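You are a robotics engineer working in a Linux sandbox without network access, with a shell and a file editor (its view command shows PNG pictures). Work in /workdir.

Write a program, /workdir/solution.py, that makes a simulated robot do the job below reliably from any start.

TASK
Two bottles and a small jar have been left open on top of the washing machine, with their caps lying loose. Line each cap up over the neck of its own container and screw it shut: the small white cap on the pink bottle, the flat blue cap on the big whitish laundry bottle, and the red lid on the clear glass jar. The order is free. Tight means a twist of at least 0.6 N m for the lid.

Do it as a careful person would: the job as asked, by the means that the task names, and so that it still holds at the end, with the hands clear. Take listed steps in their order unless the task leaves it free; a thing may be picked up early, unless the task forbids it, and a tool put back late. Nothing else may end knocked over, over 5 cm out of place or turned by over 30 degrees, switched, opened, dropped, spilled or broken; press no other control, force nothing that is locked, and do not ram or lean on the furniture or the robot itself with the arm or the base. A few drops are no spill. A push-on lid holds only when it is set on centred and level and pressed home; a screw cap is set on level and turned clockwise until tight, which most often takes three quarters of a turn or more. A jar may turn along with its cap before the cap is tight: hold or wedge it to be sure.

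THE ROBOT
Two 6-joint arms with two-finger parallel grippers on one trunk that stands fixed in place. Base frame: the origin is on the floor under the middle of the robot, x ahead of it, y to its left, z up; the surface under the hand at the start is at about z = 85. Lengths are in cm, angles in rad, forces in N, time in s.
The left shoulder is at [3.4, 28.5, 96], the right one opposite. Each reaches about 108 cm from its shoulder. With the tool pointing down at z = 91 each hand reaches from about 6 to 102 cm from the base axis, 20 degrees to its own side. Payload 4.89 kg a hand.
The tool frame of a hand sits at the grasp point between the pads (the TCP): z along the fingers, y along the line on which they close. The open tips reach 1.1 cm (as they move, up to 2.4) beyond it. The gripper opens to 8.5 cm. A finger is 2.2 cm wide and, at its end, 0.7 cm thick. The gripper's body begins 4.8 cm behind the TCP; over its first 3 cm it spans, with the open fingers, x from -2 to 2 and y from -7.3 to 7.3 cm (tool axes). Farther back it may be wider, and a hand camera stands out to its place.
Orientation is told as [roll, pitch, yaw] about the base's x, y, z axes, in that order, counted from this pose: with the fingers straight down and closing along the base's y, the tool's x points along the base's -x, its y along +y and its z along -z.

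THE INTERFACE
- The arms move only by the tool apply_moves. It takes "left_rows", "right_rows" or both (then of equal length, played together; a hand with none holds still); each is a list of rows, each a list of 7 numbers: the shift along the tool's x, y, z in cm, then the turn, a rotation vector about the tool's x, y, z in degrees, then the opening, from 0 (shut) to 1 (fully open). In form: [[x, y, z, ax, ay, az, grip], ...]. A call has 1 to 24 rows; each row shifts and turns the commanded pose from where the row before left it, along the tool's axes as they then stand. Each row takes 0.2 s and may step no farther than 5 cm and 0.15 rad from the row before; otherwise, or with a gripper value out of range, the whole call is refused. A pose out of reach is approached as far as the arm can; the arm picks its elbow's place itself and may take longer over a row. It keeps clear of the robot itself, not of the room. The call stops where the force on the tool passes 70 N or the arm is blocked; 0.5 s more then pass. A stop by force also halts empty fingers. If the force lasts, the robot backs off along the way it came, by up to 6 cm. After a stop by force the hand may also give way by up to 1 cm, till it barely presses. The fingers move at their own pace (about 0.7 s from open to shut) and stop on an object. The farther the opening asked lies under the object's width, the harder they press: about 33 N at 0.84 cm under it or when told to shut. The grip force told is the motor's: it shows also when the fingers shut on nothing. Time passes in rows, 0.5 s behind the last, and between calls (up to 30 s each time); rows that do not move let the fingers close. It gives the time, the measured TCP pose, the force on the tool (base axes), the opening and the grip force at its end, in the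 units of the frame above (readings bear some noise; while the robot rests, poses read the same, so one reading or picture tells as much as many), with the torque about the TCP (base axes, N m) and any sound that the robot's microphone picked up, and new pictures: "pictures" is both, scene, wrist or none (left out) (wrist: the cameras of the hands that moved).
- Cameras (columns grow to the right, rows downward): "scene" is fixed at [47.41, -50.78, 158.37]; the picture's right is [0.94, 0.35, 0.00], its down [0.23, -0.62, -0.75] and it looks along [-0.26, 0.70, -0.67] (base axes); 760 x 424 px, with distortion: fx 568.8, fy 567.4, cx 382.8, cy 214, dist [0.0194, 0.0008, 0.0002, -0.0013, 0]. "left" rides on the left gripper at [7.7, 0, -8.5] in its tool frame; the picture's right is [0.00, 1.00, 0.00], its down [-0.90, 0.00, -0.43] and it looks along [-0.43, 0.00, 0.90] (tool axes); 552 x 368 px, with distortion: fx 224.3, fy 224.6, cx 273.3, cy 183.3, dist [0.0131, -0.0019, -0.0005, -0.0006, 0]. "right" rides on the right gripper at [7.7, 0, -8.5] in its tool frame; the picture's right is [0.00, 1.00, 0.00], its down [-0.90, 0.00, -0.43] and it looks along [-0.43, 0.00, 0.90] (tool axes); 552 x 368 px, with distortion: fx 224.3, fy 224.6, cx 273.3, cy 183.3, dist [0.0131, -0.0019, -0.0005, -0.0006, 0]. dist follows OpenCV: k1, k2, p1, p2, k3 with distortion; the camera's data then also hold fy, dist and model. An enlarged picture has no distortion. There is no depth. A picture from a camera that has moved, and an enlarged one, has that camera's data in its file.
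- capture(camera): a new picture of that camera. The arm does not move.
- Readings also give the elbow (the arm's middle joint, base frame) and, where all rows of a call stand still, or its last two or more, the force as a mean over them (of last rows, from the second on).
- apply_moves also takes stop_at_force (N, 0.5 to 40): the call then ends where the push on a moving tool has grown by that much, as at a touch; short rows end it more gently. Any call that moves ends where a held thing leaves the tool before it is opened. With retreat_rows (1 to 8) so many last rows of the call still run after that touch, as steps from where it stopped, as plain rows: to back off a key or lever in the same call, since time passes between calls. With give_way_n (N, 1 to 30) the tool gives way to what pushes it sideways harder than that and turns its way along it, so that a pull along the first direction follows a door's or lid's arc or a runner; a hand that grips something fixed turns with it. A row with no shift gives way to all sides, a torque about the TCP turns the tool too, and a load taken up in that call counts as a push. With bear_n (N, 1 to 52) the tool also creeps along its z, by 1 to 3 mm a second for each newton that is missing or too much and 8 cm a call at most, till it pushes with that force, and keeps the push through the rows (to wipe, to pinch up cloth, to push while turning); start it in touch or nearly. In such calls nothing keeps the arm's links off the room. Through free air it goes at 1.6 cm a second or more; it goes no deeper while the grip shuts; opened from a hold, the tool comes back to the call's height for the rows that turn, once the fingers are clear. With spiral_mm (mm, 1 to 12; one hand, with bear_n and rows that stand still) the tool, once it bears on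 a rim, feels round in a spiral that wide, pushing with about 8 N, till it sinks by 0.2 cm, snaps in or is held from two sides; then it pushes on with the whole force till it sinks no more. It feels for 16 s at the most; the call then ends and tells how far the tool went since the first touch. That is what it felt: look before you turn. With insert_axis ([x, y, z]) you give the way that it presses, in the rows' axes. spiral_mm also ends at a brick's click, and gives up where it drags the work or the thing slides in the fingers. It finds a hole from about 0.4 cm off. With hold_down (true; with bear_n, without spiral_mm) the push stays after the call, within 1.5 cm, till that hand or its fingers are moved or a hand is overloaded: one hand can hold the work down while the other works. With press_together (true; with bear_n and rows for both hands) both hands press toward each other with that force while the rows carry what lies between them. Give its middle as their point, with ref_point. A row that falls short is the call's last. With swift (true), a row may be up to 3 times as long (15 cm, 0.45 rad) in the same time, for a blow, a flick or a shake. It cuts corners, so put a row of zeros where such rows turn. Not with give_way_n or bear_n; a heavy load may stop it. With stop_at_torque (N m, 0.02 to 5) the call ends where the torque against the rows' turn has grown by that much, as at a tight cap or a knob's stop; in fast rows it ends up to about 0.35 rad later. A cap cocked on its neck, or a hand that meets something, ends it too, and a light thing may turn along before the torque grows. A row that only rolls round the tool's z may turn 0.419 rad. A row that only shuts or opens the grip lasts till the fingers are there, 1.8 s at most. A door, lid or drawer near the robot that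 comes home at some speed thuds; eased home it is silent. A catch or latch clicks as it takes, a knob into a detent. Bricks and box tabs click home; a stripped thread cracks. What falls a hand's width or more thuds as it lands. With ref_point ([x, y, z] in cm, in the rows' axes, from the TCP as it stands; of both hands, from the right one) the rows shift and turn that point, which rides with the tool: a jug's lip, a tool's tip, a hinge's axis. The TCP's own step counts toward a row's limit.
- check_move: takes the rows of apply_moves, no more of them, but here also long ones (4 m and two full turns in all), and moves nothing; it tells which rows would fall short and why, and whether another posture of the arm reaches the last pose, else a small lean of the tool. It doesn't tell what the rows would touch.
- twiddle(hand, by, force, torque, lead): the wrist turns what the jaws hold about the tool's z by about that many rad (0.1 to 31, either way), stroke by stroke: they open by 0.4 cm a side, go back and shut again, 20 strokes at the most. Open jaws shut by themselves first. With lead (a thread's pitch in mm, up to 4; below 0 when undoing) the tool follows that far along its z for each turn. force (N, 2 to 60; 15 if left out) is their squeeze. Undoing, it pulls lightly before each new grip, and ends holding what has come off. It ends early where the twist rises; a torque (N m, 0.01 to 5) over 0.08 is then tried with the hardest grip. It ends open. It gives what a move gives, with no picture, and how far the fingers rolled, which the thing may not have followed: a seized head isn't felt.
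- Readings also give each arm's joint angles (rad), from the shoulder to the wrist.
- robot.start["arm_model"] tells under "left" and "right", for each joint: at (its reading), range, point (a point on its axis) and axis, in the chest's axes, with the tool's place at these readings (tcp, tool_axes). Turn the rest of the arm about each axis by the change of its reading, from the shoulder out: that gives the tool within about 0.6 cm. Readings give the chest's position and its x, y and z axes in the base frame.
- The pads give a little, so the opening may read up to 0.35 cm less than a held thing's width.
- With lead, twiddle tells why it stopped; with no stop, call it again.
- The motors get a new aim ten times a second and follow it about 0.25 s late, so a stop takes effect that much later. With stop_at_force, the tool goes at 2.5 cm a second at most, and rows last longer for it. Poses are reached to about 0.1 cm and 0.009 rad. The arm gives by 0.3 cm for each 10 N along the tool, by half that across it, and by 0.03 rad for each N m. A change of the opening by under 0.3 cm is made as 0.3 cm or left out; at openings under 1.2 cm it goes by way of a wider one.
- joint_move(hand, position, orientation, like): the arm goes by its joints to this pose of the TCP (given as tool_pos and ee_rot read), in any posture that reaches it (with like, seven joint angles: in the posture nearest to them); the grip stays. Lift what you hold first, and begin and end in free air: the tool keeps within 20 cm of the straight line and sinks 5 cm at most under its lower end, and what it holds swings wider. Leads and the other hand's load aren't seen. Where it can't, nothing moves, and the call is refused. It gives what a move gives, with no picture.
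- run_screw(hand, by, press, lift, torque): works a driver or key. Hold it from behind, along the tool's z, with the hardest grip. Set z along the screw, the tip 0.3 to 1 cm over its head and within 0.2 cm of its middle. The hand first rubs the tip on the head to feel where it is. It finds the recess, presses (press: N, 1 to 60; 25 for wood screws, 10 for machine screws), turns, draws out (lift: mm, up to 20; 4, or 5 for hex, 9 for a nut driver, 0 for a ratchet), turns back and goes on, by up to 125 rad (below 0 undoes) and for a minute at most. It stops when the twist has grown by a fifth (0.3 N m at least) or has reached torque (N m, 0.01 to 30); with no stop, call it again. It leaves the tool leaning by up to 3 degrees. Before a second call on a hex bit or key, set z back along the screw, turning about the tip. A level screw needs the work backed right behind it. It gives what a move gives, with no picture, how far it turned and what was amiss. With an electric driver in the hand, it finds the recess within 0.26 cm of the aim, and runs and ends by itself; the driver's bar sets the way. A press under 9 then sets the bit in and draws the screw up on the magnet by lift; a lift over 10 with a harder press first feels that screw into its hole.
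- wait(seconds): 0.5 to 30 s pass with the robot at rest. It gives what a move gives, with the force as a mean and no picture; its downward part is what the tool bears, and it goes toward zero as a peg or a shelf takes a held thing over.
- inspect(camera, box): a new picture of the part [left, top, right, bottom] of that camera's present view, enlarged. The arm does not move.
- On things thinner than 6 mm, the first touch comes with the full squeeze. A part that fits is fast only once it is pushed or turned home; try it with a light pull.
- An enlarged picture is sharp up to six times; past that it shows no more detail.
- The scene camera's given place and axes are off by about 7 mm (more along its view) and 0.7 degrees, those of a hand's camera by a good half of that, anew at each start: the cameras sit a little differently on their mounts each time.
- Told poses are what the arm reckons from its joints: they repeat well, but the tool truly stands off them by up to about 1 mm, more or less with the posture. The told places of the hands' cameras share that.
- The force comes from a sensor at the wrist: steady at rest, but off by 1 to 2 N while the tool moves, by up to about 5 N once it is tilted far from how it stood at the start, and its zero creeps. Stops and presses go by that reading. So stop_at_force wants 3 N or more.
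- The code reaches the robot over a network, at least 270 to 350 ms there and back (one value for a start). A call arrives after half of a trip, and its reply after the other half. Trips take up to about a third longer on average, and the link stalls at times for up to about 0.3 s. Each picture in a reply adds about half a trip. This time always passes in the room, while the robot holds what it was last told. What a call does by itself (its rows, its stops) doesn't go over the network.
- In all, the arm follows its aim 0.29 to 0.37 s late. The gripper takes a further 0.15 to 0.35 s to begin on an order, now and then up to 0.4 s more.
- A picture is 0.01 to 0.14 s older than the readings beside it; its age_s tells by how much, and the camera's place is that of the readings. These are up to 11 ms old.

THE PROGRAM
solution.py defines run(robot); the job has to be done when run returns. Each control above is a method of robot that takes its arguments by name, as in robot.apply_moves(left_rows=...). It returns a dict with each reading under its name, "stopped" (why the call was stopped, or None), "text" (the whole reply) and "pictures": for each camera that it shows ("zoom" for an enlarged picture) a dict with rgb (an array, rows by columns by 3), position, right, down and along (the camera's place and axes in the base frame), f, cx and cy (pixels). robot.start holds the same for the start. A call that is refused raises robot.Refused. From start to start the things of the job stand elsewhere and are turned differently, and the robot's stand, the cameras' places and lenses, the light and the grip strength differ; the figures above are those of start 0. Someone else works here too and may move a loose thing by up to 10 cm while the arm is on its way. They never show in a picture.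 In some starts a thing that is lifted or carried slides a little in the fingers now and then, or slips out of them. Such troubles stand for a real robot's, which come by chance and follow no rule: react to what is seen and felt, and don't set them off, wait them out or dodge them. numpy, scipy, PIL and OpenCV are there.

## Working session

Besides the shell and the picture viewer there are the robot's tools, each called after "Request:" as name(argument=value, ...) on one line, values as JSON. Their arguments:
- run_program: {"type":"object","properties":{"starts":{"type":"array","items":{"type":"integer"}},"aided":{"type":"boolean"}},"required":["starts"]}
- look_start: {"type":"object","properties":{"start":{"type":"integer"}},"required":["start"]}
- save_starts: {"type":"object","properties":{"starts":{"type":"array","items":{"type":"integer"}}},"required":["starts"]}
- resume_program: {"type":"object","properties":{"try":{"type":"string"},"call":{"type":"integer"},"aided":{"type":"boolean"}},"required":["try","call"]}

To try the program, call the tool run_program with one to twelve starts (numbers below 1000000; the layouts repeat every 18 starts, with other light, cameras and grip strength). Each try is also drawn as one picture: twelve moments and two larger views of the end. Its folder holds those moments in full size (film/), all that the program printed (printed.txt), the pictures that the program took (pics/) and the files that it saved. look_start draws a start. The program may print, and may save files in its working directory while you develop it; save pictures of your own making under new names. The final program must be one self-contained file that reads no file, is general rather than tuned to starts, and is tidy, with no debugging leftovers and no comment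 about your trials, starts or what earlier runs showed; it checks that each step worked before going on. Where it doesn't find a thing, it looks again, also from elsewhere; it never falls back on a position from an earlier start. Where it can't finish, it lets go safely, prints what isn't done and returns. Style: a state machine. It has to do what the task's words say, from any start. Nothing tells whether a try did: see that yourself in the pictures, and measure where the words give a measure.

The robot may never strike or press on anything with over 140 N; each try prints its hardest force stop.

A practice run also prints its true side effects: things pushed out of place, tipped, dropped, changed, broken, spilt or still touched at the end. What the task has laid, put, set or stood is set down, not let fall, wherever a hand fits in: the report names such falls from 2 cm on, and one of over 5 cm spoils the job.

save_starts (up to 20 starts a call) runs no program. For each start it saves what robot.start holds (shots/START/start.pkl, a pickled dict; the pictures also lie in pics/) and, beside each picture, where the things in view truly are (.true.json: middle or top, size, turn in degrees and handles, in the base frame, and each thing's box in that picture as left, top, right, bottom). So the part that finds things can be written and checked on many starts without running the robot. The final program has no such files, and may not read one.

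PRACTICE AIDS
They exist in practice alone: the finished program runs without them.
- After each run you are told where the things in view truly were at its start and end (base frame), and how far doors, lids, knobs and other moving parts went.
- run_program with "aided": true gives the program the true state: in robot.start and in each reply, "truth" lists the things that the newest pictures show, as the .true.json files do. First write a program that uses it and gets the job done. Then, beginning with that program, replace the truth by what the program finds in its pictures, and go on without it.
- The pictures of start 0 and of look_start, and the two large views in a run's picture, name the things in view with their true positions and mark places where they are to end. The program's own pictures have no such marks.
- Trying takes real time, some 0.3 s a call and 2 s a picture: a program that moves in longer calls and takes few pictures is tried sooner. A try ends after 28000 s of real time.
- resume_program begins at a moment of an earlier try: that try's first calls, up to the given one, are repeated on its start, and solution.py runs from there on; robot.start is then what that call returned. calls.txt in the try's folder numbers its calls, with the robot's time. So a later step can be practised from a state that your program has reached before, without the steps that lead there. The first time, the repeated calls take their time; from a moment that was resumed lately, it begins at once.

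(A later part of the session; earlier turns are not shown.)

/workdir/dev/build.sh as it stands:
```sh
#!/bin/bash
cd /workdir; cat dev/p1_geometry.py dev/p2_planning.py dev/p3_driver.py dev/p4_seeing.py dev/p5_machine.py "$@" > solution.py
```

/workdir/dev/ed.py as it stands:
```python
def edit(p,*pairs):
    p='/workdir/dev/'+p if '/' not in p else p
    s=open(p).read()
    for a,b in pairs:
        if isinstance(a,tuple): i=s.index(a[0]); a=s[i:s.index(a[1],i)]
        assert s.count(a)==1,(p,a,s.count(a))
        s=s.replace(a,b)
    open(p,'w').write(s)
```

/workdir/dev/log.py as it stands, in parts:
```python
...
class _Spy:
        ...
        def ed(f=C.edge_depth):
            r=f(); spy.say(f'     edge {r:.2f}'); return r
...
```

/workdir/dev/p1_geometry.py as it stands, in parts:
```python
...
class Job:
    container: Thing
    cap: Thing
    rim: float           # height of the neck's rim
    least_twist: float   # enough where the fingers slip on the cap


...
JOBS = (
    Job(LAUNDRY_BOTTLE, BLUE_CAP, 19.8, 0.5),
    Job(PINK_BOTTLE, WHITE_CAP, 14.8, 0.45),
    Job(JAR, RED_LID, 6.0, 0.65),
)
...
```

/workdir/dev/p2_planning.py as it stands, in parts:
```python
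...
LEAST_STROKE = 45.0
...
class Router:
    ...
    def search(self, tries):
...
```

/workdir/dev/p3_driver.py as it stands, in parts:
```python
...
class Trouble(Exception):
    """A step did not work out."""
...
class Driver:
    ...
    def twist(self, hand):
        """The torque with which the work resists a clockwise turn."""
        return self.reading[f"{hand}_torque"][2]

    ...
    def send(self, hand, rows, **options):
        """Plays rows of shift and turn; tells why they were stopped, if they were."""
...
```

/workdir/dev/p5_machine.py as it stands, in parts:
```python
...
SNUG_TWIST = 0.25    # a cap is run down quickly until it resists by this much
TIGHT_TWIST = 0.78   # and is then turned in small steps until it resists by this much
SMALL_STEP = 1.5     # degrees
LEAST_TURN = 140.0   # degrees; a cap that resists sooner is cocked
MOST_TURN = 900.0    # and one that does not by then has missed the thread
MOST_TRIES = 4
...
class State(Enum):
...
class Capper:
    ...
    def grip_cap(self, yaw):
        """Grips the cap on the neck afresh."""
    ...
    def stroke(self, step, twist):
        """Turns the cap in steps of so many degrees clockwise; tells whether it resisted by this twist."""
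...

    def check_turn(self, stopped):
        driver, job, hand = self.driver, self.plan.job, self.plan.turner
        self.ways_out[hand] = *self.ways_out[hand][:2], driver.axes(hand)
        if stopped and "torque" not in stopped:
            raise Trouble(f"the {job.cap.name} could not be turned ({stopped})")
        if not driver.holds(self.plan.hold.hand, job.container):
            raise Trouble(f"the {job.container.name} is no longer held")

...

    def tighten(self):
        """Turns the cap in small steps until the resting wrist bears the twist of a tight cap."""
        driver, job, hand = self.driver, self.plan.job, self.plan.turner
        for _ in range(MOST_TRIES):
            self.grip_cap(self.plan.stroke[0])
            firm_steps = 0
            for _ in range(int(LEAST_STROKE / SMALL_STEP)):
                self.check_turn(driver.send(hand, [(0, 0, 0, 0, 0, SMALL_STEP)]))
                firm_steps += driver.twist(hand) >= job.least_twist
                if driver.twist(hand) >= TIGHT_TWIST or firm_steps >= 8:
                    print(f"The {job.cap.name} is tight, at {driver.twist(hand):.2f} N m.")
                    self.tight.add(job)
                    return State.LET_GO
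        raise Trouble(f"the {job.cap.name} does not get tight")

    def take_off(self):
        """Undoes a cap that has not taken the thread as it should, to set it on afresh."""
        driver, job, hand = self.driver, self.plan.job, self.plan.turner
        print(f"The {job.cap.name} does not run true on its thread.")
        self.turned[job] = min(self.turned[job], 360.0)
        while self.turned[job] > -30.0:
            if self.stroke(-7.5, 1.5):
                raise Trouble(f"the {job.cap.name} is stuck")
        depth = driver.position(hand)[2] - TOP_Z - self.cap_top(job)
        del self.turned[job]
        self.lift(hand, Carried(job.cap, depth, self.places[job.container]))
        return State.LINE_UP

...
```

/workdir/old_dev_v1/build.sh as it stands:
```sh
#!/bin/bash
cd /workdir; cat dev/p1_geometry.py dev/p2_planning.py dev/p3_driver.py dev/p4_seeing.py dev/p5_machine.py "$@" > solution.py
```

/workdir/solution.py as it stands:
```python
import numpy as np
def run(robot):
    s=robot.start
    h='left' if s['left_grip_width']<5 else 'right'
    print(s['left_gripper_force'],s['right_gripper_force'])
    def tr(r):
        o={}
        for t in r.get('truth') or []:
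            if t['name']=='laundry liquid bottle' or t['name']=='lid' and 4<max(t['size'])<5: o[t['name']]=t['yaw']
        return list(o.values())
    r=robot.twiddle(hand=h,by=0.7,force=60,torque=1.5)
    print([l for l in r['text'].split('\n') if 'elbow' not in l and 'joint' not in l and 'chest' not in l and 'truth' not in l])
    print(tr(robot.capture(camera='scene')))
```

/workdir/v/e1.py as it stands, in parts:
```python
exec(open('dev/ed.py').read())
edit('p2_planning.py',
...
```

Request:
resume_program(try="027_start102", call=110, aided=true)

```text
start 102: the program ran to its end; ended at 177 s after 2 calls; force stops 0; side effects: detergent is still touched; picture: runs/029_start102/film.png
truly, at the start (base frame, cm): polish remover bottle middle [47.0, 31.7, 92.4], turned 117.0 degrees; laundry liquid bottle middle [53.1, 4.0, 94.9], turned 179.0 degrees; blend jar middle [57.1, 19.7, 88.0], turned -94.0 degrees; fabric rinse bottle middle [72.4, 35.8, 141.2], turned -91.0 degrees; fabric rinse bottle middle [72.3, 46.6, 141.2], turned -91.0 degrees; hand towel middle [66.5, 63.3, 115.2], its own corners [[56.1, 62.0, 103.3], [77.0, 61.3, 104.3], [75.9, 65.2, 103.7], [55.6, 63.9, 104.8]], 8% lying open; wash powder box middle [72.9, 17.9, 140.5], turned -89.0 degrees; wash powder box middle [72.9, -0.6, 140.5], turned -89.0 degrees; lid middle [33.9, -5.0, 85.6], turned -90.0 degrees; lid middle [34.9, 8.0, 85.8], turned -90.0 degrees; lid middle [34.9, 23.0, 85.8], turned -90.0 degrees
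truly, at the end (base frame, cm): polish remover bottle middle [47.0, 31.7, 92.4], turned 117.0 degrees; laundry liquid bottle middle [53.0, 3.9, 94.9], turned 172.0 degrees; blend jar middle [57.1, 19.7, 88.0], turned -94.0 degrees; lid middle [53.0, 3.9, 104.4], turned -6.0 degrees; lid middle [34.9, 8.0, 85.8], turned -90.0 degrees; lid middle [33.9, -5.0, 85.6], turned -90.0 degrees; dosing cup middle [75.0, -3.0, 88.0], turned -90.0 degrees; washing machine program dial middle [29.6, 17.5, 77.6], turned to 0.0 degrees (shut 0.0, open 315.0); wash powder box middle [72.9, -0.6, 140.5], turned -89.0 degrees; wash powder box middle [72.9, 17.9, 140.5], turned -89.0 degrees
truly, parts that move: washing machine program dial turns from 0 (shut) to 315 (open) degrees: 0 at the start, 0 to 0 on the way, 0 at the end
36.0 34.1
['time: 176.6', 'left_tool_pos: [53.1, 3.63, 106.04]', 'left_ee_rot: [0.0, -0.002, 1.603]', 'left_contact_force: [0.6, 1.1, -0.7]', 'left_mean force: [0.48, 0.78, -0.49]', 'left_torque: [-0.17, 0.09, 0.0]', 'left_grip_width: 6.4', 'left_gripper_force: 0.1', 'right_tool_pos: [53.47, 3.96, 96.13]', 'right_ee_rot: [0.007, -1.22, 0.115]', 'right_contact_force: [-1.7, 0.9, 1.7]', 'right_mean force: [-1.56, 0.95, 0.98]', 'right_torque: [-0.06, -0.14, 0.02]', 'right_grip_width: 7.8', 'right_gripper_force: 30.9', 'fingers rolled: 0.698', 'strokes: 1']
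[172.0, -6.0]
```

```bash
cd /workdir; python - <<'E'
exec(open('dev/ed.py').read())
edit('p1_geometry.py',
("""    least_twist: float   # enough where the fingers slip on the cap
""","""    full_twist: float    # a cap resists by this much only at the very end of its thread
    least_twist: float   # enough where the fingers slip on the cap before that
"""),
("19.8, 0.5),","19.8, 1.25, 0.65),"),("14.8, 0.45),","14.8, 0.65, 0.45),"),("6.0, 0.65),","6.0, 0.75, 0.65),"))
edit('p5_machine.py',
("""TIGHT_TWIST = 0.78   # and is then turned in small steps until it resists by this much
SMALL_STEP = 1.5     # degrees
""","""SMALL_STEP = 1.5     # and is then tightened in steps of so many degrees
SLIP_STEPS = 8       # the fingers slip if so many steps add less than this twist
LEAST_GAIN = 0.05
"""),
("""    def check_turn(self, stopped):
""",'''    def fine_stroke(self):
        """Turns the cap in small steps as far as it goes; gives the most twist that the resting wrist bore."""
        driver, job, hand = self.driver, self.plan.job, self.plan.turner
        self.grip_cap(self.plan.stroke[0])
        peaks_so_far = [0.0] * SLIP_STEPS
        for _ in range(int(LEAST_STROKE / SMALL_STEP)):
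            self.check_turn(driver.send(hand, [(0, 0, 0, 0, 0, SMALL_STEP)]))
            peak = max(peaks_so_far[-1], driver.twist(hand))
            if peak >= job.full_twist or job.least_twist <= peak < peaks_so_far[-SLIP_STEPS] + LEAST_GAIN:
                break
            peaks_so_far.append(peak)
        return peak

    def check_turn(self, stopped):
'''.replace('peaks_so_far','history')),
(("    def tighten(self):","    def take_off(self):"),
'''    def tighten(self):
        """Turns the cap to the end of its thread, or until it is tight and a fresh grip adds nothing."""
        job, best = self.plan.job, 0.0
        for _ in range(MOST_TRIES):
            before, best = best, max(best, self.fine_stroke())
            if best >= job.full_twist or job.least_twist <= best < before + LEAST_GAIN:
                print(f"The {job.cap.name} is tight, at {best:.2f} N m.")
                self.tight.add(job)
                return State.LET_GO
        raise Trouble(f"the {job.cap.name} does not get tight")

'''))
E
grep -n "TIGHT_TWIST" dev/p*.py; sed -n '/^ABOVE_RIM/,/^MOST_SHIFTS/p' dev/p5_machine.py
OMP_NUM_THREADS=1 python3 dev/fake.py 2 2>&1 | cut -c1-300; dev/build.sh dev/log.py
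```

```text
ABOVE_RIM = 2.1      # a cap is brought over a neck with its edge this high above the rim
SNUG_TWIST = 0.25    # a cap is run down quickly until it resists by this much
SMALL_STEP = 1.5     # and is then tightened in steps of so many degrees
SLIP_STEPS = 8       # the fingers slip if so many steps add less than this twist
LEAST_GAIN = 0.05
LEAST_TURN = 140.0   # degrees; a cap that resists sooner is cocked
MOST_TURN = 900.0    # and one that does not by then has missed the thread
MOST_TRIES = 4
MOST_TROUBLES = 12
MOST_SHIFTS = 8
The blue cap is tight, at 1.28 N m.
The white cap is tight, at 0.68 N m.
The red lid is tight, at 0.80 N m.
2 3 t=609 calls=261 pics=111 worst=(0.94, 'feel_rim') off=0.1 cpu=26 cal5346555 n=8
```

Request:
run_program(starts=[106,107,108,109,110,111])

```text
start 106: the program ran to its end; ended at 662 s after 369 calls; force stops 0; side effects: none; picture: runs/030_start106/film.png
truly, at the start (base frame, cm): polish remover bottle middle [63.3, 22.5, 92.4], turned -56.0 degrees; laundry liquid bottle middle [56.4, -11.7, 94.9], turned 58.0 degrees; blend jar middle [61.7, 10.5, 88.0], turned -156.0 degrees; wash powder box middle [67.9, 12.9, 140.5], turned -89.0 degrees; stain soak bottle middle [66.7, -22.8, 139.7], turned -82.0 degrees; wash powder box middle [67.9, -5.6, 140.5], turned -89.0 degrees; lid middle [44.0, -10.0, 85.6], turned -90.0 degrees; lid middle [45.0, 18.0, 85.8], turned -90.0 degrees; stain soak bottle middle [66.9, -32.8, 139.7], turned -85.0 degrees; lid middle [45.0, 3.0, 85.8], turned -90.0 degrees; hand towel middle [61.5, 58.3, 115.2], its own corners [[51.1, 57.0, 103.3], [72.0, 56.3, 104.3], [70.9, 60.2, 103.7], [50.6, 58.9, 104.8]], 8% lying open
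truly, at the end (base frame, cm): polish remover bottle middle [63.0, 22.5, 92.4], turned -60.0 degrees; laundry liquid bottle middle [56.1, -12.0, 94.9], turned 58.0 degrees; blend jar middle [61.7, 10.3, 88.0], turned -157.0 degrees; lid middle [56.1, -12.0, 104.3], turned -53.0 degrees; wash powder box middle [67.9, 12.9, 140.5], turned -89.0 degrees; stain soak bottle middle [66.9, -32.8, 139.7], turned -85.0 degrees; stain soak bottle middle [66.7, -22.8, 139.7], turned -82.0 degrees; lid middle [63.0, 22.5, 99.3], turned -2.0 degrees; hand towel middle [61.5, 58.3, 115.2], its own corners [[51.1, 57.0, 103.3], [72.0, 56.3, 104.3], [70.9, 60.2, 103.7], [50.6, 58.9, 104.8]], 8% lying open; used towel middle [49.1, -49.1, 85.3], its own corners [[32.2, -34.7, 85.3], [34.6, -64.8, 85.4], [65.0, -63.0, 85.3], [62.5, -32.8, 85.4]], 100% lying open; wash powder box middle [67.9, -5.6, 140.5], turned -89.0 degrees
truly, parts that move: washing machine program dial turns from 0 (shut) to 315 (open) degrees: 0 at the start, 0 to 0 on the way, 0 at the end; washing machine soap drawer slides from 0 (shut) to 200 (open) mm: 0 at the start, 0 to 0 on the way, 0 at the end; tumble dryer water tank slides from 0 (shut) to 200 (open) mm: 0 at the start, 0 to 0 on the way, 0 at the end
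The blue cap is tight, at 1.30 N m.
The white cap is tight, at 0.86 N m.
The red lid is tight, at 1.01 N m.
end t=657 calls=369 [250, 261, 255]

start 107: the program ran to its end; ended at 601 s after 345 calls; force stops 0; side effects: none; picture: runs/030_start107/film.png
truly, at the start (base frame, cm): polish remover bottle middle [63.2, 20.8, 92.4], turned -139.0 degrees; laundry liquid bottle middle [47.9, -6.7, 94.9], turned 142.0 degrees; blend jar middle [43.1, 4.3, 88.0], turned 83.0 degrees; stain soak bottle middle [66.7, -22.8, 139.7], turned -82.0 degrees; wash powder box middle [67.9, -5.6, 140.5], turned -89.0 degrees; lid middle [37.0, -15.5, 85.6], turned -90.0 degrees; lid middle [38.0, 12.5, 85.8], turned -90.0 degrees; lid middle [38.0, -2.5, 85.8], turned -90.0 degrees; hand towel middle [61.5, 58.3, 115.2], its own corners [[51.1, 57.0, 103.3], [72.0, 56.3, 104.3], [70.9, 60.2, 103.7], [50.6, 58.9, 104.8]], 8% lying open; dosing cup middle [70.0, -8.0, 88.0], turned -90.0 degrees
truly, at the end (base frame, cm): polish remover bottle middle [63.0, 20.6, 92.4], turned -146.0 degrees; laundry liquid bottle middle [47.9, -6.8, 94.9], turned 142.0 degrees; blend jar middle [43.4, 4.8, 88.0], turned 85.0 degrees; lid middle [47.9, -6.8, 104.3], turned 4.0 degrees; stain soak bottle middle [66.7, -22.8, 139.7], turned -82.0 degrees; lid middle [63.0, 20.6, 99.3], turned -2.0 degrees; hand towel middle [61.5, 58.3, 115.2], its own corners [[51.1, 57.0, 103.3], [72.0, 56.3, 104.3], [70.9, 60.2, 103.7], [50.6, 58.9, 104.8]], 8% lying open; lid middle [43.4, 4.8, 90.7], turned 5.0 degrees; used towel middle [49.1, -49.1, 85.3], its own corners [[32.2, -34.7, 85.3], [34.6, -64.8, 85.4], [65.0, -63.0, 85.3], [62.5, -32.8, 85.4]], 100% lying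 open; wash powder box middle [67.9, -5.6, 140.5], turned -89.0 degrees
truly, parts that move: washing machine program dial turns from 0 (shut) to 315 (open) degrees: 0 at the start, 0 to 0 on the way, 0 at the end; washing machine power button slides from 0 (shut) to 2 (open) mm: -0 at the start, -0 to -0 on the way, -0 at the end; washing machine soap drawer slides from 0 (shut) to 200 (open) mm: 0 at the start, 0 to 0 on the way, 0 at the end; washing machine start button slides from 0 (shut) to 2 (open) mm: -0 at the start, -0 to -0 on the way, -0 at the end; tumble dryer water tank slides from 0 (shut) to 200 (open) mm: 0 at the start, 0 to 0 on the way, 0 at the end
The blue cap is tight, at 1.29 N m.
The white cap is tight, at 0.79 N m.
The red lid is tight, at 0.84 N m.
end t=601 calls=345 [249, 260, 254]

start 108: the program ran to its end; ended at 667 s after 375 calls; force stops 0; side effects: none; picture: runs/030_start108/film.png
truly, at the start (base frame, cm): polish remover bottle middle [50.0, 19.9, 92.4], turned -157.0 degrees; laundry liquid bottle middle [52.6, -1.9, 94.9], turned -78.0 degrees; blend jar middle [47.3, 8.6, 88.0], turned -21.0 degrees; hand towel middle [61.5, 58.3, 115.2], its own corners [[51.1, 57.0, 103.3], [72.0, 56.3, 104.3], [70.9, 60.2, 103.7], [50.6, 58.9, 104.8]], 8% lying open; fabric rinse bottle middle [67.3, 41.6, 141.2], turned -91.0 degrees; fabric rinse bottle middle [67.4, 30.8, 141.2], turned -91.0 degrees; fabric rinse bottle middle [67.5, 52.5, 141.2], turned -92.0 degrees; wash powder box middle [67.9, -5.6, 140.5], turned -89.0 degrees; stain soak bottle middle [66.7, -22.8, 139.7], turned -82.0 degrees; wash powder box middle [67.9, 12.9, 140.5], turned -89.0 degrees; stain soak bottle middle [66.9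, -32.8, 139.7], turned -85.0 degrees; lid middle [30.7, 18.0, 85.8], turned -90.0 degrees; lid middle [29.7, -10.0, 85.6], turned -90.0 degrees; lid middle [30.7, 3.0, 85.8], turned -90.0 degrees
truly, at the end (base frame, cm): polish remover bottle middle [49.9, 19.8, 92.4], turned -157.0 degrees; laundry liquid bottle middle [52.5, -2.2, 94.9], turned -75.0 degrees; blend jar middle [47.5, 8.5, 88.0], turned -21.0 degrees; fabric rinse bottle middle [67.4, 30.8, 141.2], turned -91.0 degrees; lid middle [49.9, 19.8, 99.3], turned 3.0 degrees; wash powder box middle [67.9, 12.9, 140.5], turned -89.0 degrees; fabric rinse bottle middle [67.3, 41.6, 141.2], turned -91.0 degrees; stain soak bottle middle [66.9, -32.8, 139.7], turned -85.0 degrees; stain soak bottle middle [66.7, -22.8, 139.7], turned -82.0 degrees; lid middle [52.5, -2.2, 104.3], turned 22.0 degrees; stain soak bottle middle [66.5, -43.6, 139.7], turned -79.0 degrees; fabric rinse bottle middle [67.5, 52.5, 141.2], turned -92.0 degrees; hand towel middle [61.5, 58.3, 115.2], its own corners [[51.1, 57.0, 103.3], [72.0, 56.3, 104.3], [70.9, 60.2, 103.7], [50.6, 58.9, 104.8]], 8% lying open; lid middle [47.5, 8.5, 90.7], turned -46.0 degrees; used towel middle [49.1, -49.1, 85.3], its own corners [[32.2, -34.7, 85.3], [34.6, -64.8, 85.4], [65.0, -63.0, 85.3], [62.5, -32.8, 85.4]], 100% lying open; wash powder box middle [67.9, -5.6, 140.5], turned -89.0 degrees
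truly, parts that move: washing machine program dial turns from 0 (shut) to 315 (open) degrees: 0 at the start, 0 to 0 on the way, 0 at the end; washing machine soap drawer slides from 0 (shut) to 200 (open) mm: 0 at the start, 0 to 0 on the way, 0 at the end; washing machine door turns from 0 (shut) to 130 (open) degrees: 0 at the start, 0 to 0 on the way, 0 at the end; tumble dryer water tank slides from 0 (shut) to 200 (open) mm: 0 at the start, 0 to 0 on the way, 0 at the end; tumble dryer program dial turns from 0 (shut) to 315 (open) degrees: 0 at the start, 0 to 0 on the way, 0 at the end
The blue cap is tight, at 1.35 N m.
The white cap is tight, at 0.88 N m.
hold: the jar is not where it was
The red lid is tight, at 0.77 N m.
end t=662 calls=375 [251, 262, 255]

start 109: the program ran to its end; ended at 600 s after 368 calls; force stops 0; side effects: none; picture: runs/030_start109/film.png
truly, at the start (base frame, cm): polish remover bottle middle [64.0, 22.5, 92.4], turned 71.0 degrees; laundry liquid bottle middle [49.1, -5.4, 94.9], turned 18.0 degrees; blend jar middle [63.2, 9.5, 88.0], turned 126.0 degrees; fabric rinse bottle middle [67.4, 30.8, 141.2], turned -91.0 degrees; wash powder box middle [67.9, -5.6, 140.5], turned -89.0 degrees; wash powder box middle [67.9, 12.9, 140.5], turned -89.0 degrees; hand towel middle [61.5, 58.3, 115.2], its own corners [[51.1, 57.0, 103.3], [72.0, 56.3, 104.3], [70.9, 60.2, 103.7], [50.6, 58.9, 104.8]], 8% lying open; lid middle [37.0, -7.1, 85.6], turned -90.0 degrees; lid middle [38.0, 20.9, 85.8], turned -90.0 degrees; lid middle [38.0, 5.9, 85.8], turned -90.0 degrees; dosing cup middle [70.0, -8.0, 88.0], turned -90.0 degrees
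truly, at the end (base frame, cm): polish remover bottle middle [63.9, 22.5, 92.4], turned 71.0 degrees; laundry liquid bottle middle [49.2, -5.6, 94.9], turned 14.0 degrees; blend jar middle [63.3, 9.3, 88.0], turned 127.0 degrees; lid middle [49.2, -5.6, 104.3], turned 0.0 degrees; lid middle [63.9, 22.5, 99.3], turned 15.0 degrees; hand towel middle [61.5, 58.3, 115.2], its own corners [[51.1, 57.0, 103.3], [72.0, 56.3, 104.3], [70.9, 60.2, 103.7], [50.6, 58.9, 104.8]], 8% lying open; used towel middle [49.1, -49.1, 85.3], its own corners [[32.2, -34.7, 85.3], [34.6, -64.8, 85.4], [65.0, -63.0, 85.3], [62.5, -32.8, 85.4]], 100% lying open
truly, parts that move: tumble dryer water tank slides from 0 (shut) to 200 (open) mm: 0 at the start, 0 to 0 on the way, 0 at the end; washing machine start button slides from 0 (shut) to 2 (open) mm: -0 at the start, -0 to -0 on the way, -0 at the end; washing machine power button slides from 0 (shut) to 2 (open) mm: -0 at the start, -0 to -0 on the way, -0 at the end; washing machine program dial turns from 0 (shut) to 315 (open) degrees: 0 at the start, 0 to 0 on the way, 0 at the end; washing machine soap drawer slides from 0 (shut) to 200 (open) mm: 0 at the start, 0 to 0 on the way, 0 at the end; tumble dryer program dial turns from 0 (shut) to 315 (open) degrees: 0 at the start, 0 to 0 on the way, 0 at the end
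The blue cap is tight, at 1.31 N m.
The white cap is tight, at 0.65 N m.
The red lid is tight, at 1.01 N m.
end t=600 calls=368 [250, 262, 255]

start 110: the program ran to its end; ended at 856 s after 483 calls; force stops 0; side effects: none; picture: runs/030_start110/film.png
truly, at the start (base frame, cm): polish remover bottle middle [61.5, 22.8, 92.4], turned -166.0 degrees; laundry liquid bottle middle [55.5, 0.1, 94.9], turned 180.0 degrees; blend jar middle [61.9, 10.0, 88.0], turned -165.0 degrees; wash powder box middle [67.9, -5.6, 140.5], turned -89.0 degrees; stain soak bottle middle [66.7, -22.8, 139.7], turned -82.0 degrees; hand towel middle [61.5, 58.3, 115.2], its own corners [[51.1, 57.0, 103.3], [72.0, 56.3, 104.3], [70.9, 60.2, 103.7], [50.6, 58.9, 104.8]], 8% lying open; lid middle [47.3, -10.0, 85.6], turned -90.0 degrees; lid middle [48.3, 18.0, 85.8], turned -90.0 degrees; lid middle [48.3, 3.0, 85.8], turned -90.0 degrees; dosing cup middle [70.0, -8.0, 88.0], turned -90.0 degrees; washing machine plug middle [83.8, -12.0, 97.0], turned -90.0 degrees; washing machine soap drawer middle [33.7, 30.5, 77.0], slid to 0.0 (shut 0.0, open 20.0)
truly, at the end (base frame, cm): polish remover bottle middle [61.5, 22.8, 92.4], turned -172.0 degrees; laundry liquid bottle middle [55.4, 0.2, 94.9], turned -177.0 degrees; blend jar middle [61.9, 9.9, 88.0], turned -157.0 degrees; stain soak bottle middle [66.7, -22.8, 139.7], turned -82.0 degrees; lid middle [61.5, 22.8, 99.3], turned 9.0 degrees; lid middle [55.4, 0.2, 104.3], turned -95.0 degrees; hand towel middle [61.5, 58.3, 115.2], its own corners [[51.1, 57.0, 103.3], [72.0, 56.3, 104.3], [70.9, 60.2, 103.7], [50.6, 58.9, 104.8]], 8% lying open; used towel middle [49.1, -49.1, 85.3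], its own corners [[32.2, -34.7, 85.3], [34.6, -64.8, 85.4], [65.0, -63.0, 85.3], [62.5, -32.8, 85.4]], 100% lying open; wash powder box middle [67.9, -5.6, 140.5], turned -89.0 degrees
truly, parts that move: washing machine soap drawer slides from 0 (shut) to 200 (open) mm: 0 at the start, 0 to 0 on the way, 0 at the end; washing machine program dial turns from 0 (shut) to 315 (open) degrees: 0 at the start, 0 to 0 on the way, 0 at the end; tumble dryer water tank slides from 0 (shut) to 200 (open) mm: 0 at the start, 0 to 0 on the way, 0 at the end
The blue cap is tight, at 1.32 N m.
The white cap is tight, at 0.66 N m.
The red lid is tight, at 0.77 N m.
end t=850 calls=483 [251, 262, 254]

start 111: the program ran to its end; ended at 813 s after 445 calls; force stops 0; side effects: none; picture: runs/030_start111/film.png
truly, at the start (base frame, cm): polish remover bottle middle [50.1, 18.6, 92.4], turned -158.0 degrees; laundry liquid bottle middle [60.7, 4.7, 94.9], turned 177.0 degrees; blend jar middle [59.1, 16.8, 88.0], turned -71.0 degrees; fabric rinse bottle middle [67.3, 36.6, 141.2], turned -91.0 degrees; fabric rinse bottle middle [67.4, 25.8, 141.2], turned -91.0 degrees; hand towel middle [61.5, 53.3, 115.2], its own corners [[51.1, 52.0, 103.3], [72.0, 51.3, 104.3], [70.9, 55.2, 103.7], [50.6, 53.9, 104.8]], 8% lying open; wash powder box middle [67.9, -10.6, 140.5], turned -89.0 degrees; stain soak bottle middle [66.7, -27.8, 139.7], turned -82.0 degrees; fabric rinse bottle middle [67.5, 47.5, 141.2], turned -92.0 degrees; stain soak bottle middle [66.9, -37.8, 139.7], turned -85.0 degrees; wash powder box middle [67.9, 7.9, 140.5], turned -89.0 degrees; lid middle [37.0, -11.2, 85.6], turned -90.0 degrees; lid middle [38.0, 1.8, 85.8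], turned -90.0 degrees; lid middle [38.0, 16.8, 85.8], turned -90.0 degrees; dosing cup middle [70.0, -13.0, 88.0], turned -90.0 degrees; stain soak bottle middle [66.5, -48.6, 139.7], turned -79.0 degrees
truly, at the end (base frame, cm): polish remover bottle middle [50.0, 18.7, 92.4], turned -159.0 degrees; laundry liquid bottle middle [60.6, 4.5, 94.9], turned 178.0 degrees; blend jar middle [59.1, 16.6, 88.0], turned -71.0 degrees; fabric rinse bottle middle [67.4, 25.8, 141.2], turned -91.0 degrees; lid middle [50.0, 18.7, 99.3], turned 75.0 degrees; fabric rinse bottle middle [67.3, 36.6, 141.2], turned -91.0 degrees; stain soak bottle middle [66.7, -27.8, 139.7], turned -82.0 degrees; stain soak bottle middle [66.9, -37.8, 139.7], turned -85.0 degrees; wash powder box middle [67.9, 7.9, 140.5], turned -89.0 degrees; fabric rinse bottle middle [67.5, 47.5, 141.2], turned -92.0 degrees; hand towel middle [61.5, 53.3, 115.2], its own corners [[51.1, 52.0, 103.3], [72.0, 51.3, 104.3], [70.9, 55.2, 103.7], [50.6, 53.9, 104.8]], 8% lying open; lid middle [60.6, 4.5, 104.3], turned -38.0 degrees; stain soak bottle middle [66.5, -48.6, 139.7], turned -79.0 degrees; wash powder box middle [67.9, -10.6, 140.5], turned -89.0 degrees; lid middle [59.1, 16.6, 90.7], turned -1.0 degrees
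truly, parts that move: washing machine program dial turns from 0 (shut) to 315 (open) degrees: 0 at the start, 0 to 0 on the way, 0 at the end; washing machine soap drawer slides from 0 (shut) to 200 (open) mm: 0 at the start, 0 to 0 on the way, 0 at the end; tumble dryer water tank slides from 0 (shut) to 200 (open) mm: 0 at the start, 0 to 0 on the way, 0 at the end
The blue cap is tight, at 1.27 N m.
The white cap is tight, at 0.86 N m.
The red lid is tight, at 0.98 N m.
end t=812 calls=445 [250, 260, 256]
```

```bash
cd /workdir; cat > dev/tw.py <<'E'
import re,sys
for d in sys.argv[1:]:
    L=open(d+'/log.txt').read().split('\n'); print(d)
    on=False
    for l in L:
        if l=='TIGHTEN': on=True; row=[]; continue
        if on and l.startswith('   turned'): on=False; print('   ',' '.join(row[3:]))
        elif on:
            m=re.search(r'T=\[[^,]*,[^,]*, ([^\]]*)\]',l)
            if m: row.append(m.group(1))
E
cat > dev/ends.py <<'E'
from PIL import Image, ImageDraw
import glob,sys
ds=sys.argv[2:]
ims=[Image.open(sorted(glob.glob(d+'/film/*.png'))[-1]).convert('RGB') for d in ds]
w,h=ims[0].size
M=Image.new('RGB',(2*w,(len(ims)+1)//2*h))
for i,im in enumerate(ims):
    ImageDraw.Draw(im).text((4,4),ds[i],fill=(255,255,0)); M.paste(im,((i%2)*w,(i//2)*h))
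M.save(sys.argv[1])
E
python dev/tw.py runs/030_*; grep -ih "leant\|hardest\|crack\|thud\|!!" runs/030_*/log.txt | cut -c1-300; for d in runs/030_*; do tail -3 $d/log.txt | grep "{'" | cut -c1-130; done; python dev/ends.py v/ends030.png runs/030_*
```

```text
runs/030_start106
    0.42 0.51 0.57 0.63 0.64 0.72 0.71 0.79 0.84 0.91 0.96 1.01 1.08 1.09 1.09 1.11 1.1 1.02 0.89 0.86 0.94 -0.01 -0.01 -0.02 0.23 0.7 0.98 1.07 1.13 1.13 1.1 1.08 1.13 1.3
    0.31 0.31 0.35 0.34 0.35 0.36 0.36 0.64 0.53 0.86
    0.33 0.35 0.41 0.44 0.46 0.49 0.53 0.55 0.51 0.55 0.55 0.61 1.01
runs/030_start107
    0.31 0.48 0.53 0.6 0.63 0.72 0.79 0.82 0.9 0.95 0.97 1.04 1.11 1.03 0.92 0.85 0.96 1.04 1.13 1.12 1.11 -0.01 -0.01 -0.01 0.32 0.64 0.91 1.06 1.09 1.13 1.29
    0.28 0.28 0.33 0.34 0.35 0.35 0.35 0.35 0.61 0.79
    0.31 0.35 0.33 0.37 0.41 0.46 0.51 0.53 0.53 0.55 0.54 0.55 0.84
runs/030_start108
    0.39 0.49 0.54 0.62 0.61 0.7 0.76 0.81 0.88 0.96 0.99 1.04 1.12 1.11 1.12 1.08 1.09 1.17 1.35
    0.33 0.36 0.37 0.38 0.36 0.37 0.55 0.88
    0.39 0.42 0.44 0.48 0.51 0.54 0.56 0.58 0.59 0.58 0.59 0.77
runs/030_start109
    0.37 0.51 0.57 0.6 0.69 0.76 0.82 0.89 0.92 0.87 0.86 0.93 0.95 1.01 1.05 1.09 1.12 1.1 1.11 1.12 1.16 1.31
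    0.27 0.33 0.35 0.35 0.33 0.34 0.39 0.65
    0.35 0.38 0.4 0.44 0.45 0.49 0.53 0.54 0.54 0.54 0.52 0.71 1.01
runs/030_start110
    0.39 0.52 0.58 0.63 0.67 0.75 0.78 0.86 0.91 0.92 0.85 0.78 0.84 0.94 0.98 1.03 1.04 1.1 1.11 1.03 1.12 1.14 1.07 1.32
    0.33 0.34 0.34 0.34 0.32 0.34 0.66
    0.32 0.34 0.36 0.4 0.41 0.46 0.51 0.52 0.55 0.53 0.56 0.53 0.77
runs/030_start111
    0.39 0.48 0.53 0.59 0.6 0.71 0.74 0.72 0.74 0.77 0.82 0.89 0.95 0.95 1.0 1.05 1.09 1.11 1.1 1.09 1.09 1.27
    0.29 0.29 0.3 0.33 0.32 0.33 0.34 0.48 0.86
    0.34 0.35 0.41 0.44 0.46 0.49 0.52 0.52 0.52 0.52 0.65 0.98
  !! Mishap('the jar is not where it was')
   {'laund': [55.95, -12.09], 'pink ': [62.73, 22.43], 'jar': [61.51, 10.3], 'dosin': [69.77, -8.23]} [ 25.75 -18.25] {'left': [0.
   {'laund': [48.0, -6.84], 'pink ': [63.09, 20.62], 'jar': [43.46, 4.6], 'dosin': [70.38, -7.94]} [ 26.25 -18.  ] {'left': [-0.06
   {'laund': [52.47, -2.24], 'pink ': [49.85, 19.75], 'jar': [47.54, 8.36], 'dosin': [70.26, -8.07]} [ 26.   -18.25] {'left': [0.1
   {'laund': [49.08, -5.68], 'pink ': [63.72, 22.41], 'jar': [63.17, 9.28], 'dosin': [69.74, -8.01]} [ 25.75 -18.25] {'left': [0.2
   {'laund': [55.5, 0.17], 'pink ': [61.49, 22.82], 'jar': [61.98, 9.99], 'dosin': [69.93, -7.99]} [ 26. -18.] {'left': [-0.1, -0.
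   {'laund': [60.51, 4.27], 'pink ': [49.98, 18.4], 'jar': [59.05, 16.37], 'dosin': [69.85, -13.32]} [ 26.   -23.25] {'left': [0.1
```

View /workdir/v/ends030.png

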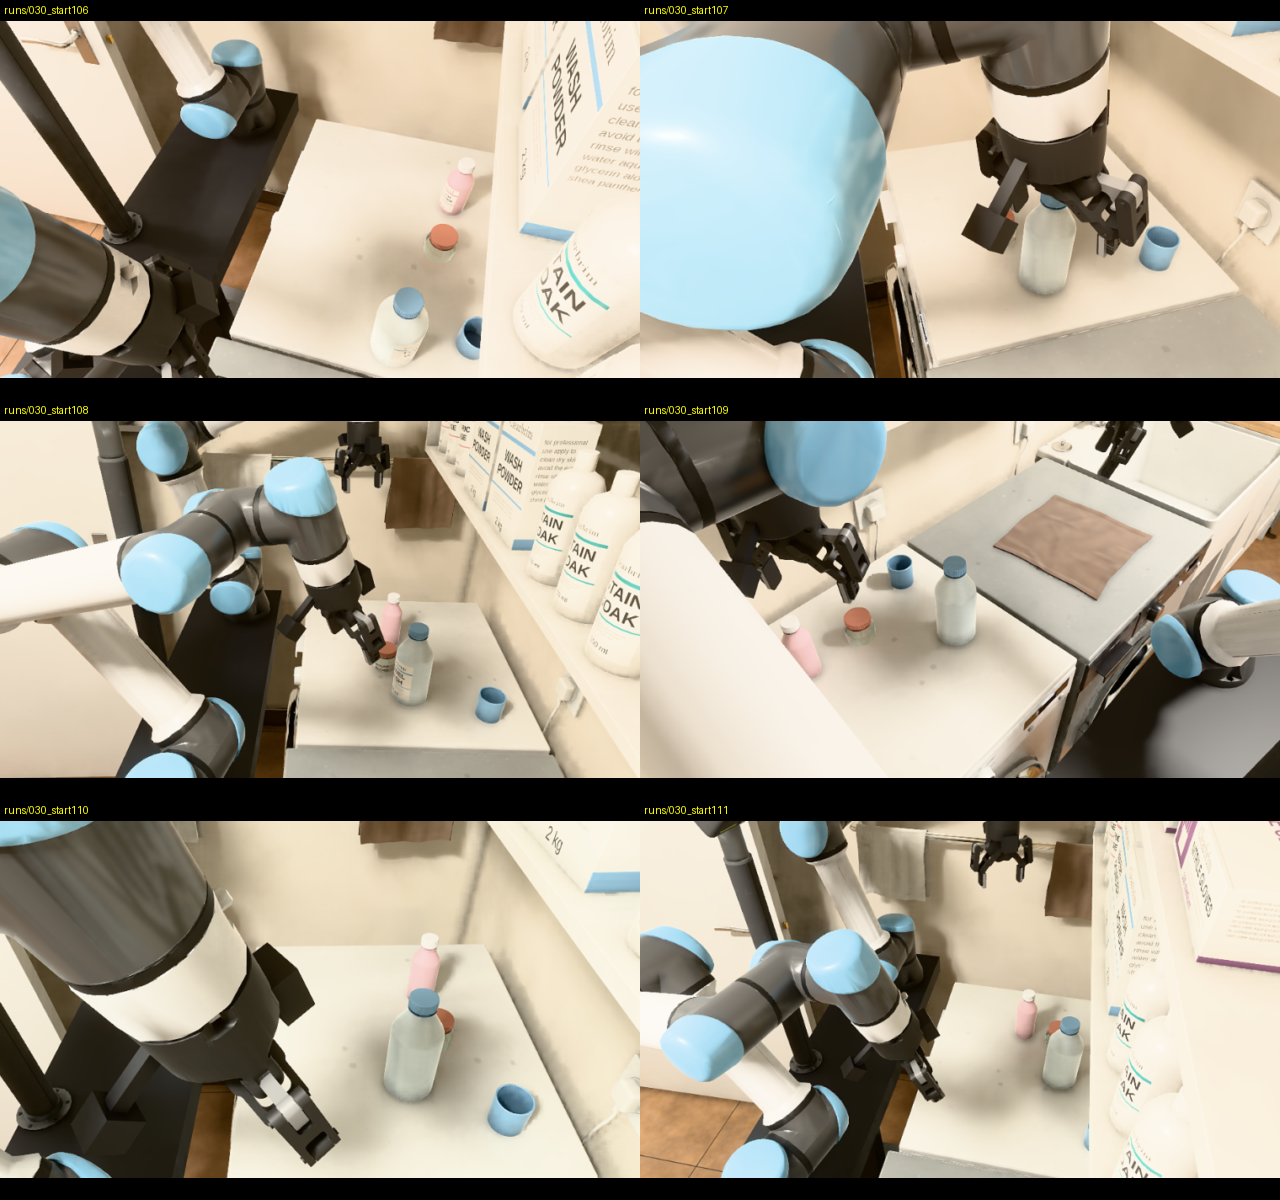

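```bash
cd /workdir; dev/build.sh; cp solution.py dev/final_v1.py; python -c "import ast;ast.parse(open('solution.py').read())"; awk 'length>120' solution.py | wc -l; wc -l solution.py; grep -n -i "truth\|open(\|debug\|trial\|start [0-9]\|earlier run\|TODO" solution.py; grep -n "print(" solution.py; tail -5 solution.py
```

```text
0
1770 solution.py
1305:                print(f"{state.name.lower()}: {trouble}")
1313:                print(f"Not done: the {job.cap.name} is not screwed tight on the {job.container.name}.")
1315:            print(f"Not done: the {thing.name} is not back in its place.")
1559:            print(f"The {thing.name} is not to be seen.")
1696:                print(f"The {job.cap.name} is tight, at {best:.2f} N m.")
1704:        print(f"The {job.cap.name} does not run true on its thread.")
        return State.SURVEY if self.troubles <= MOST_TROUBLES else State.DONE


def run(robot):
    Capper(robot).run()
```

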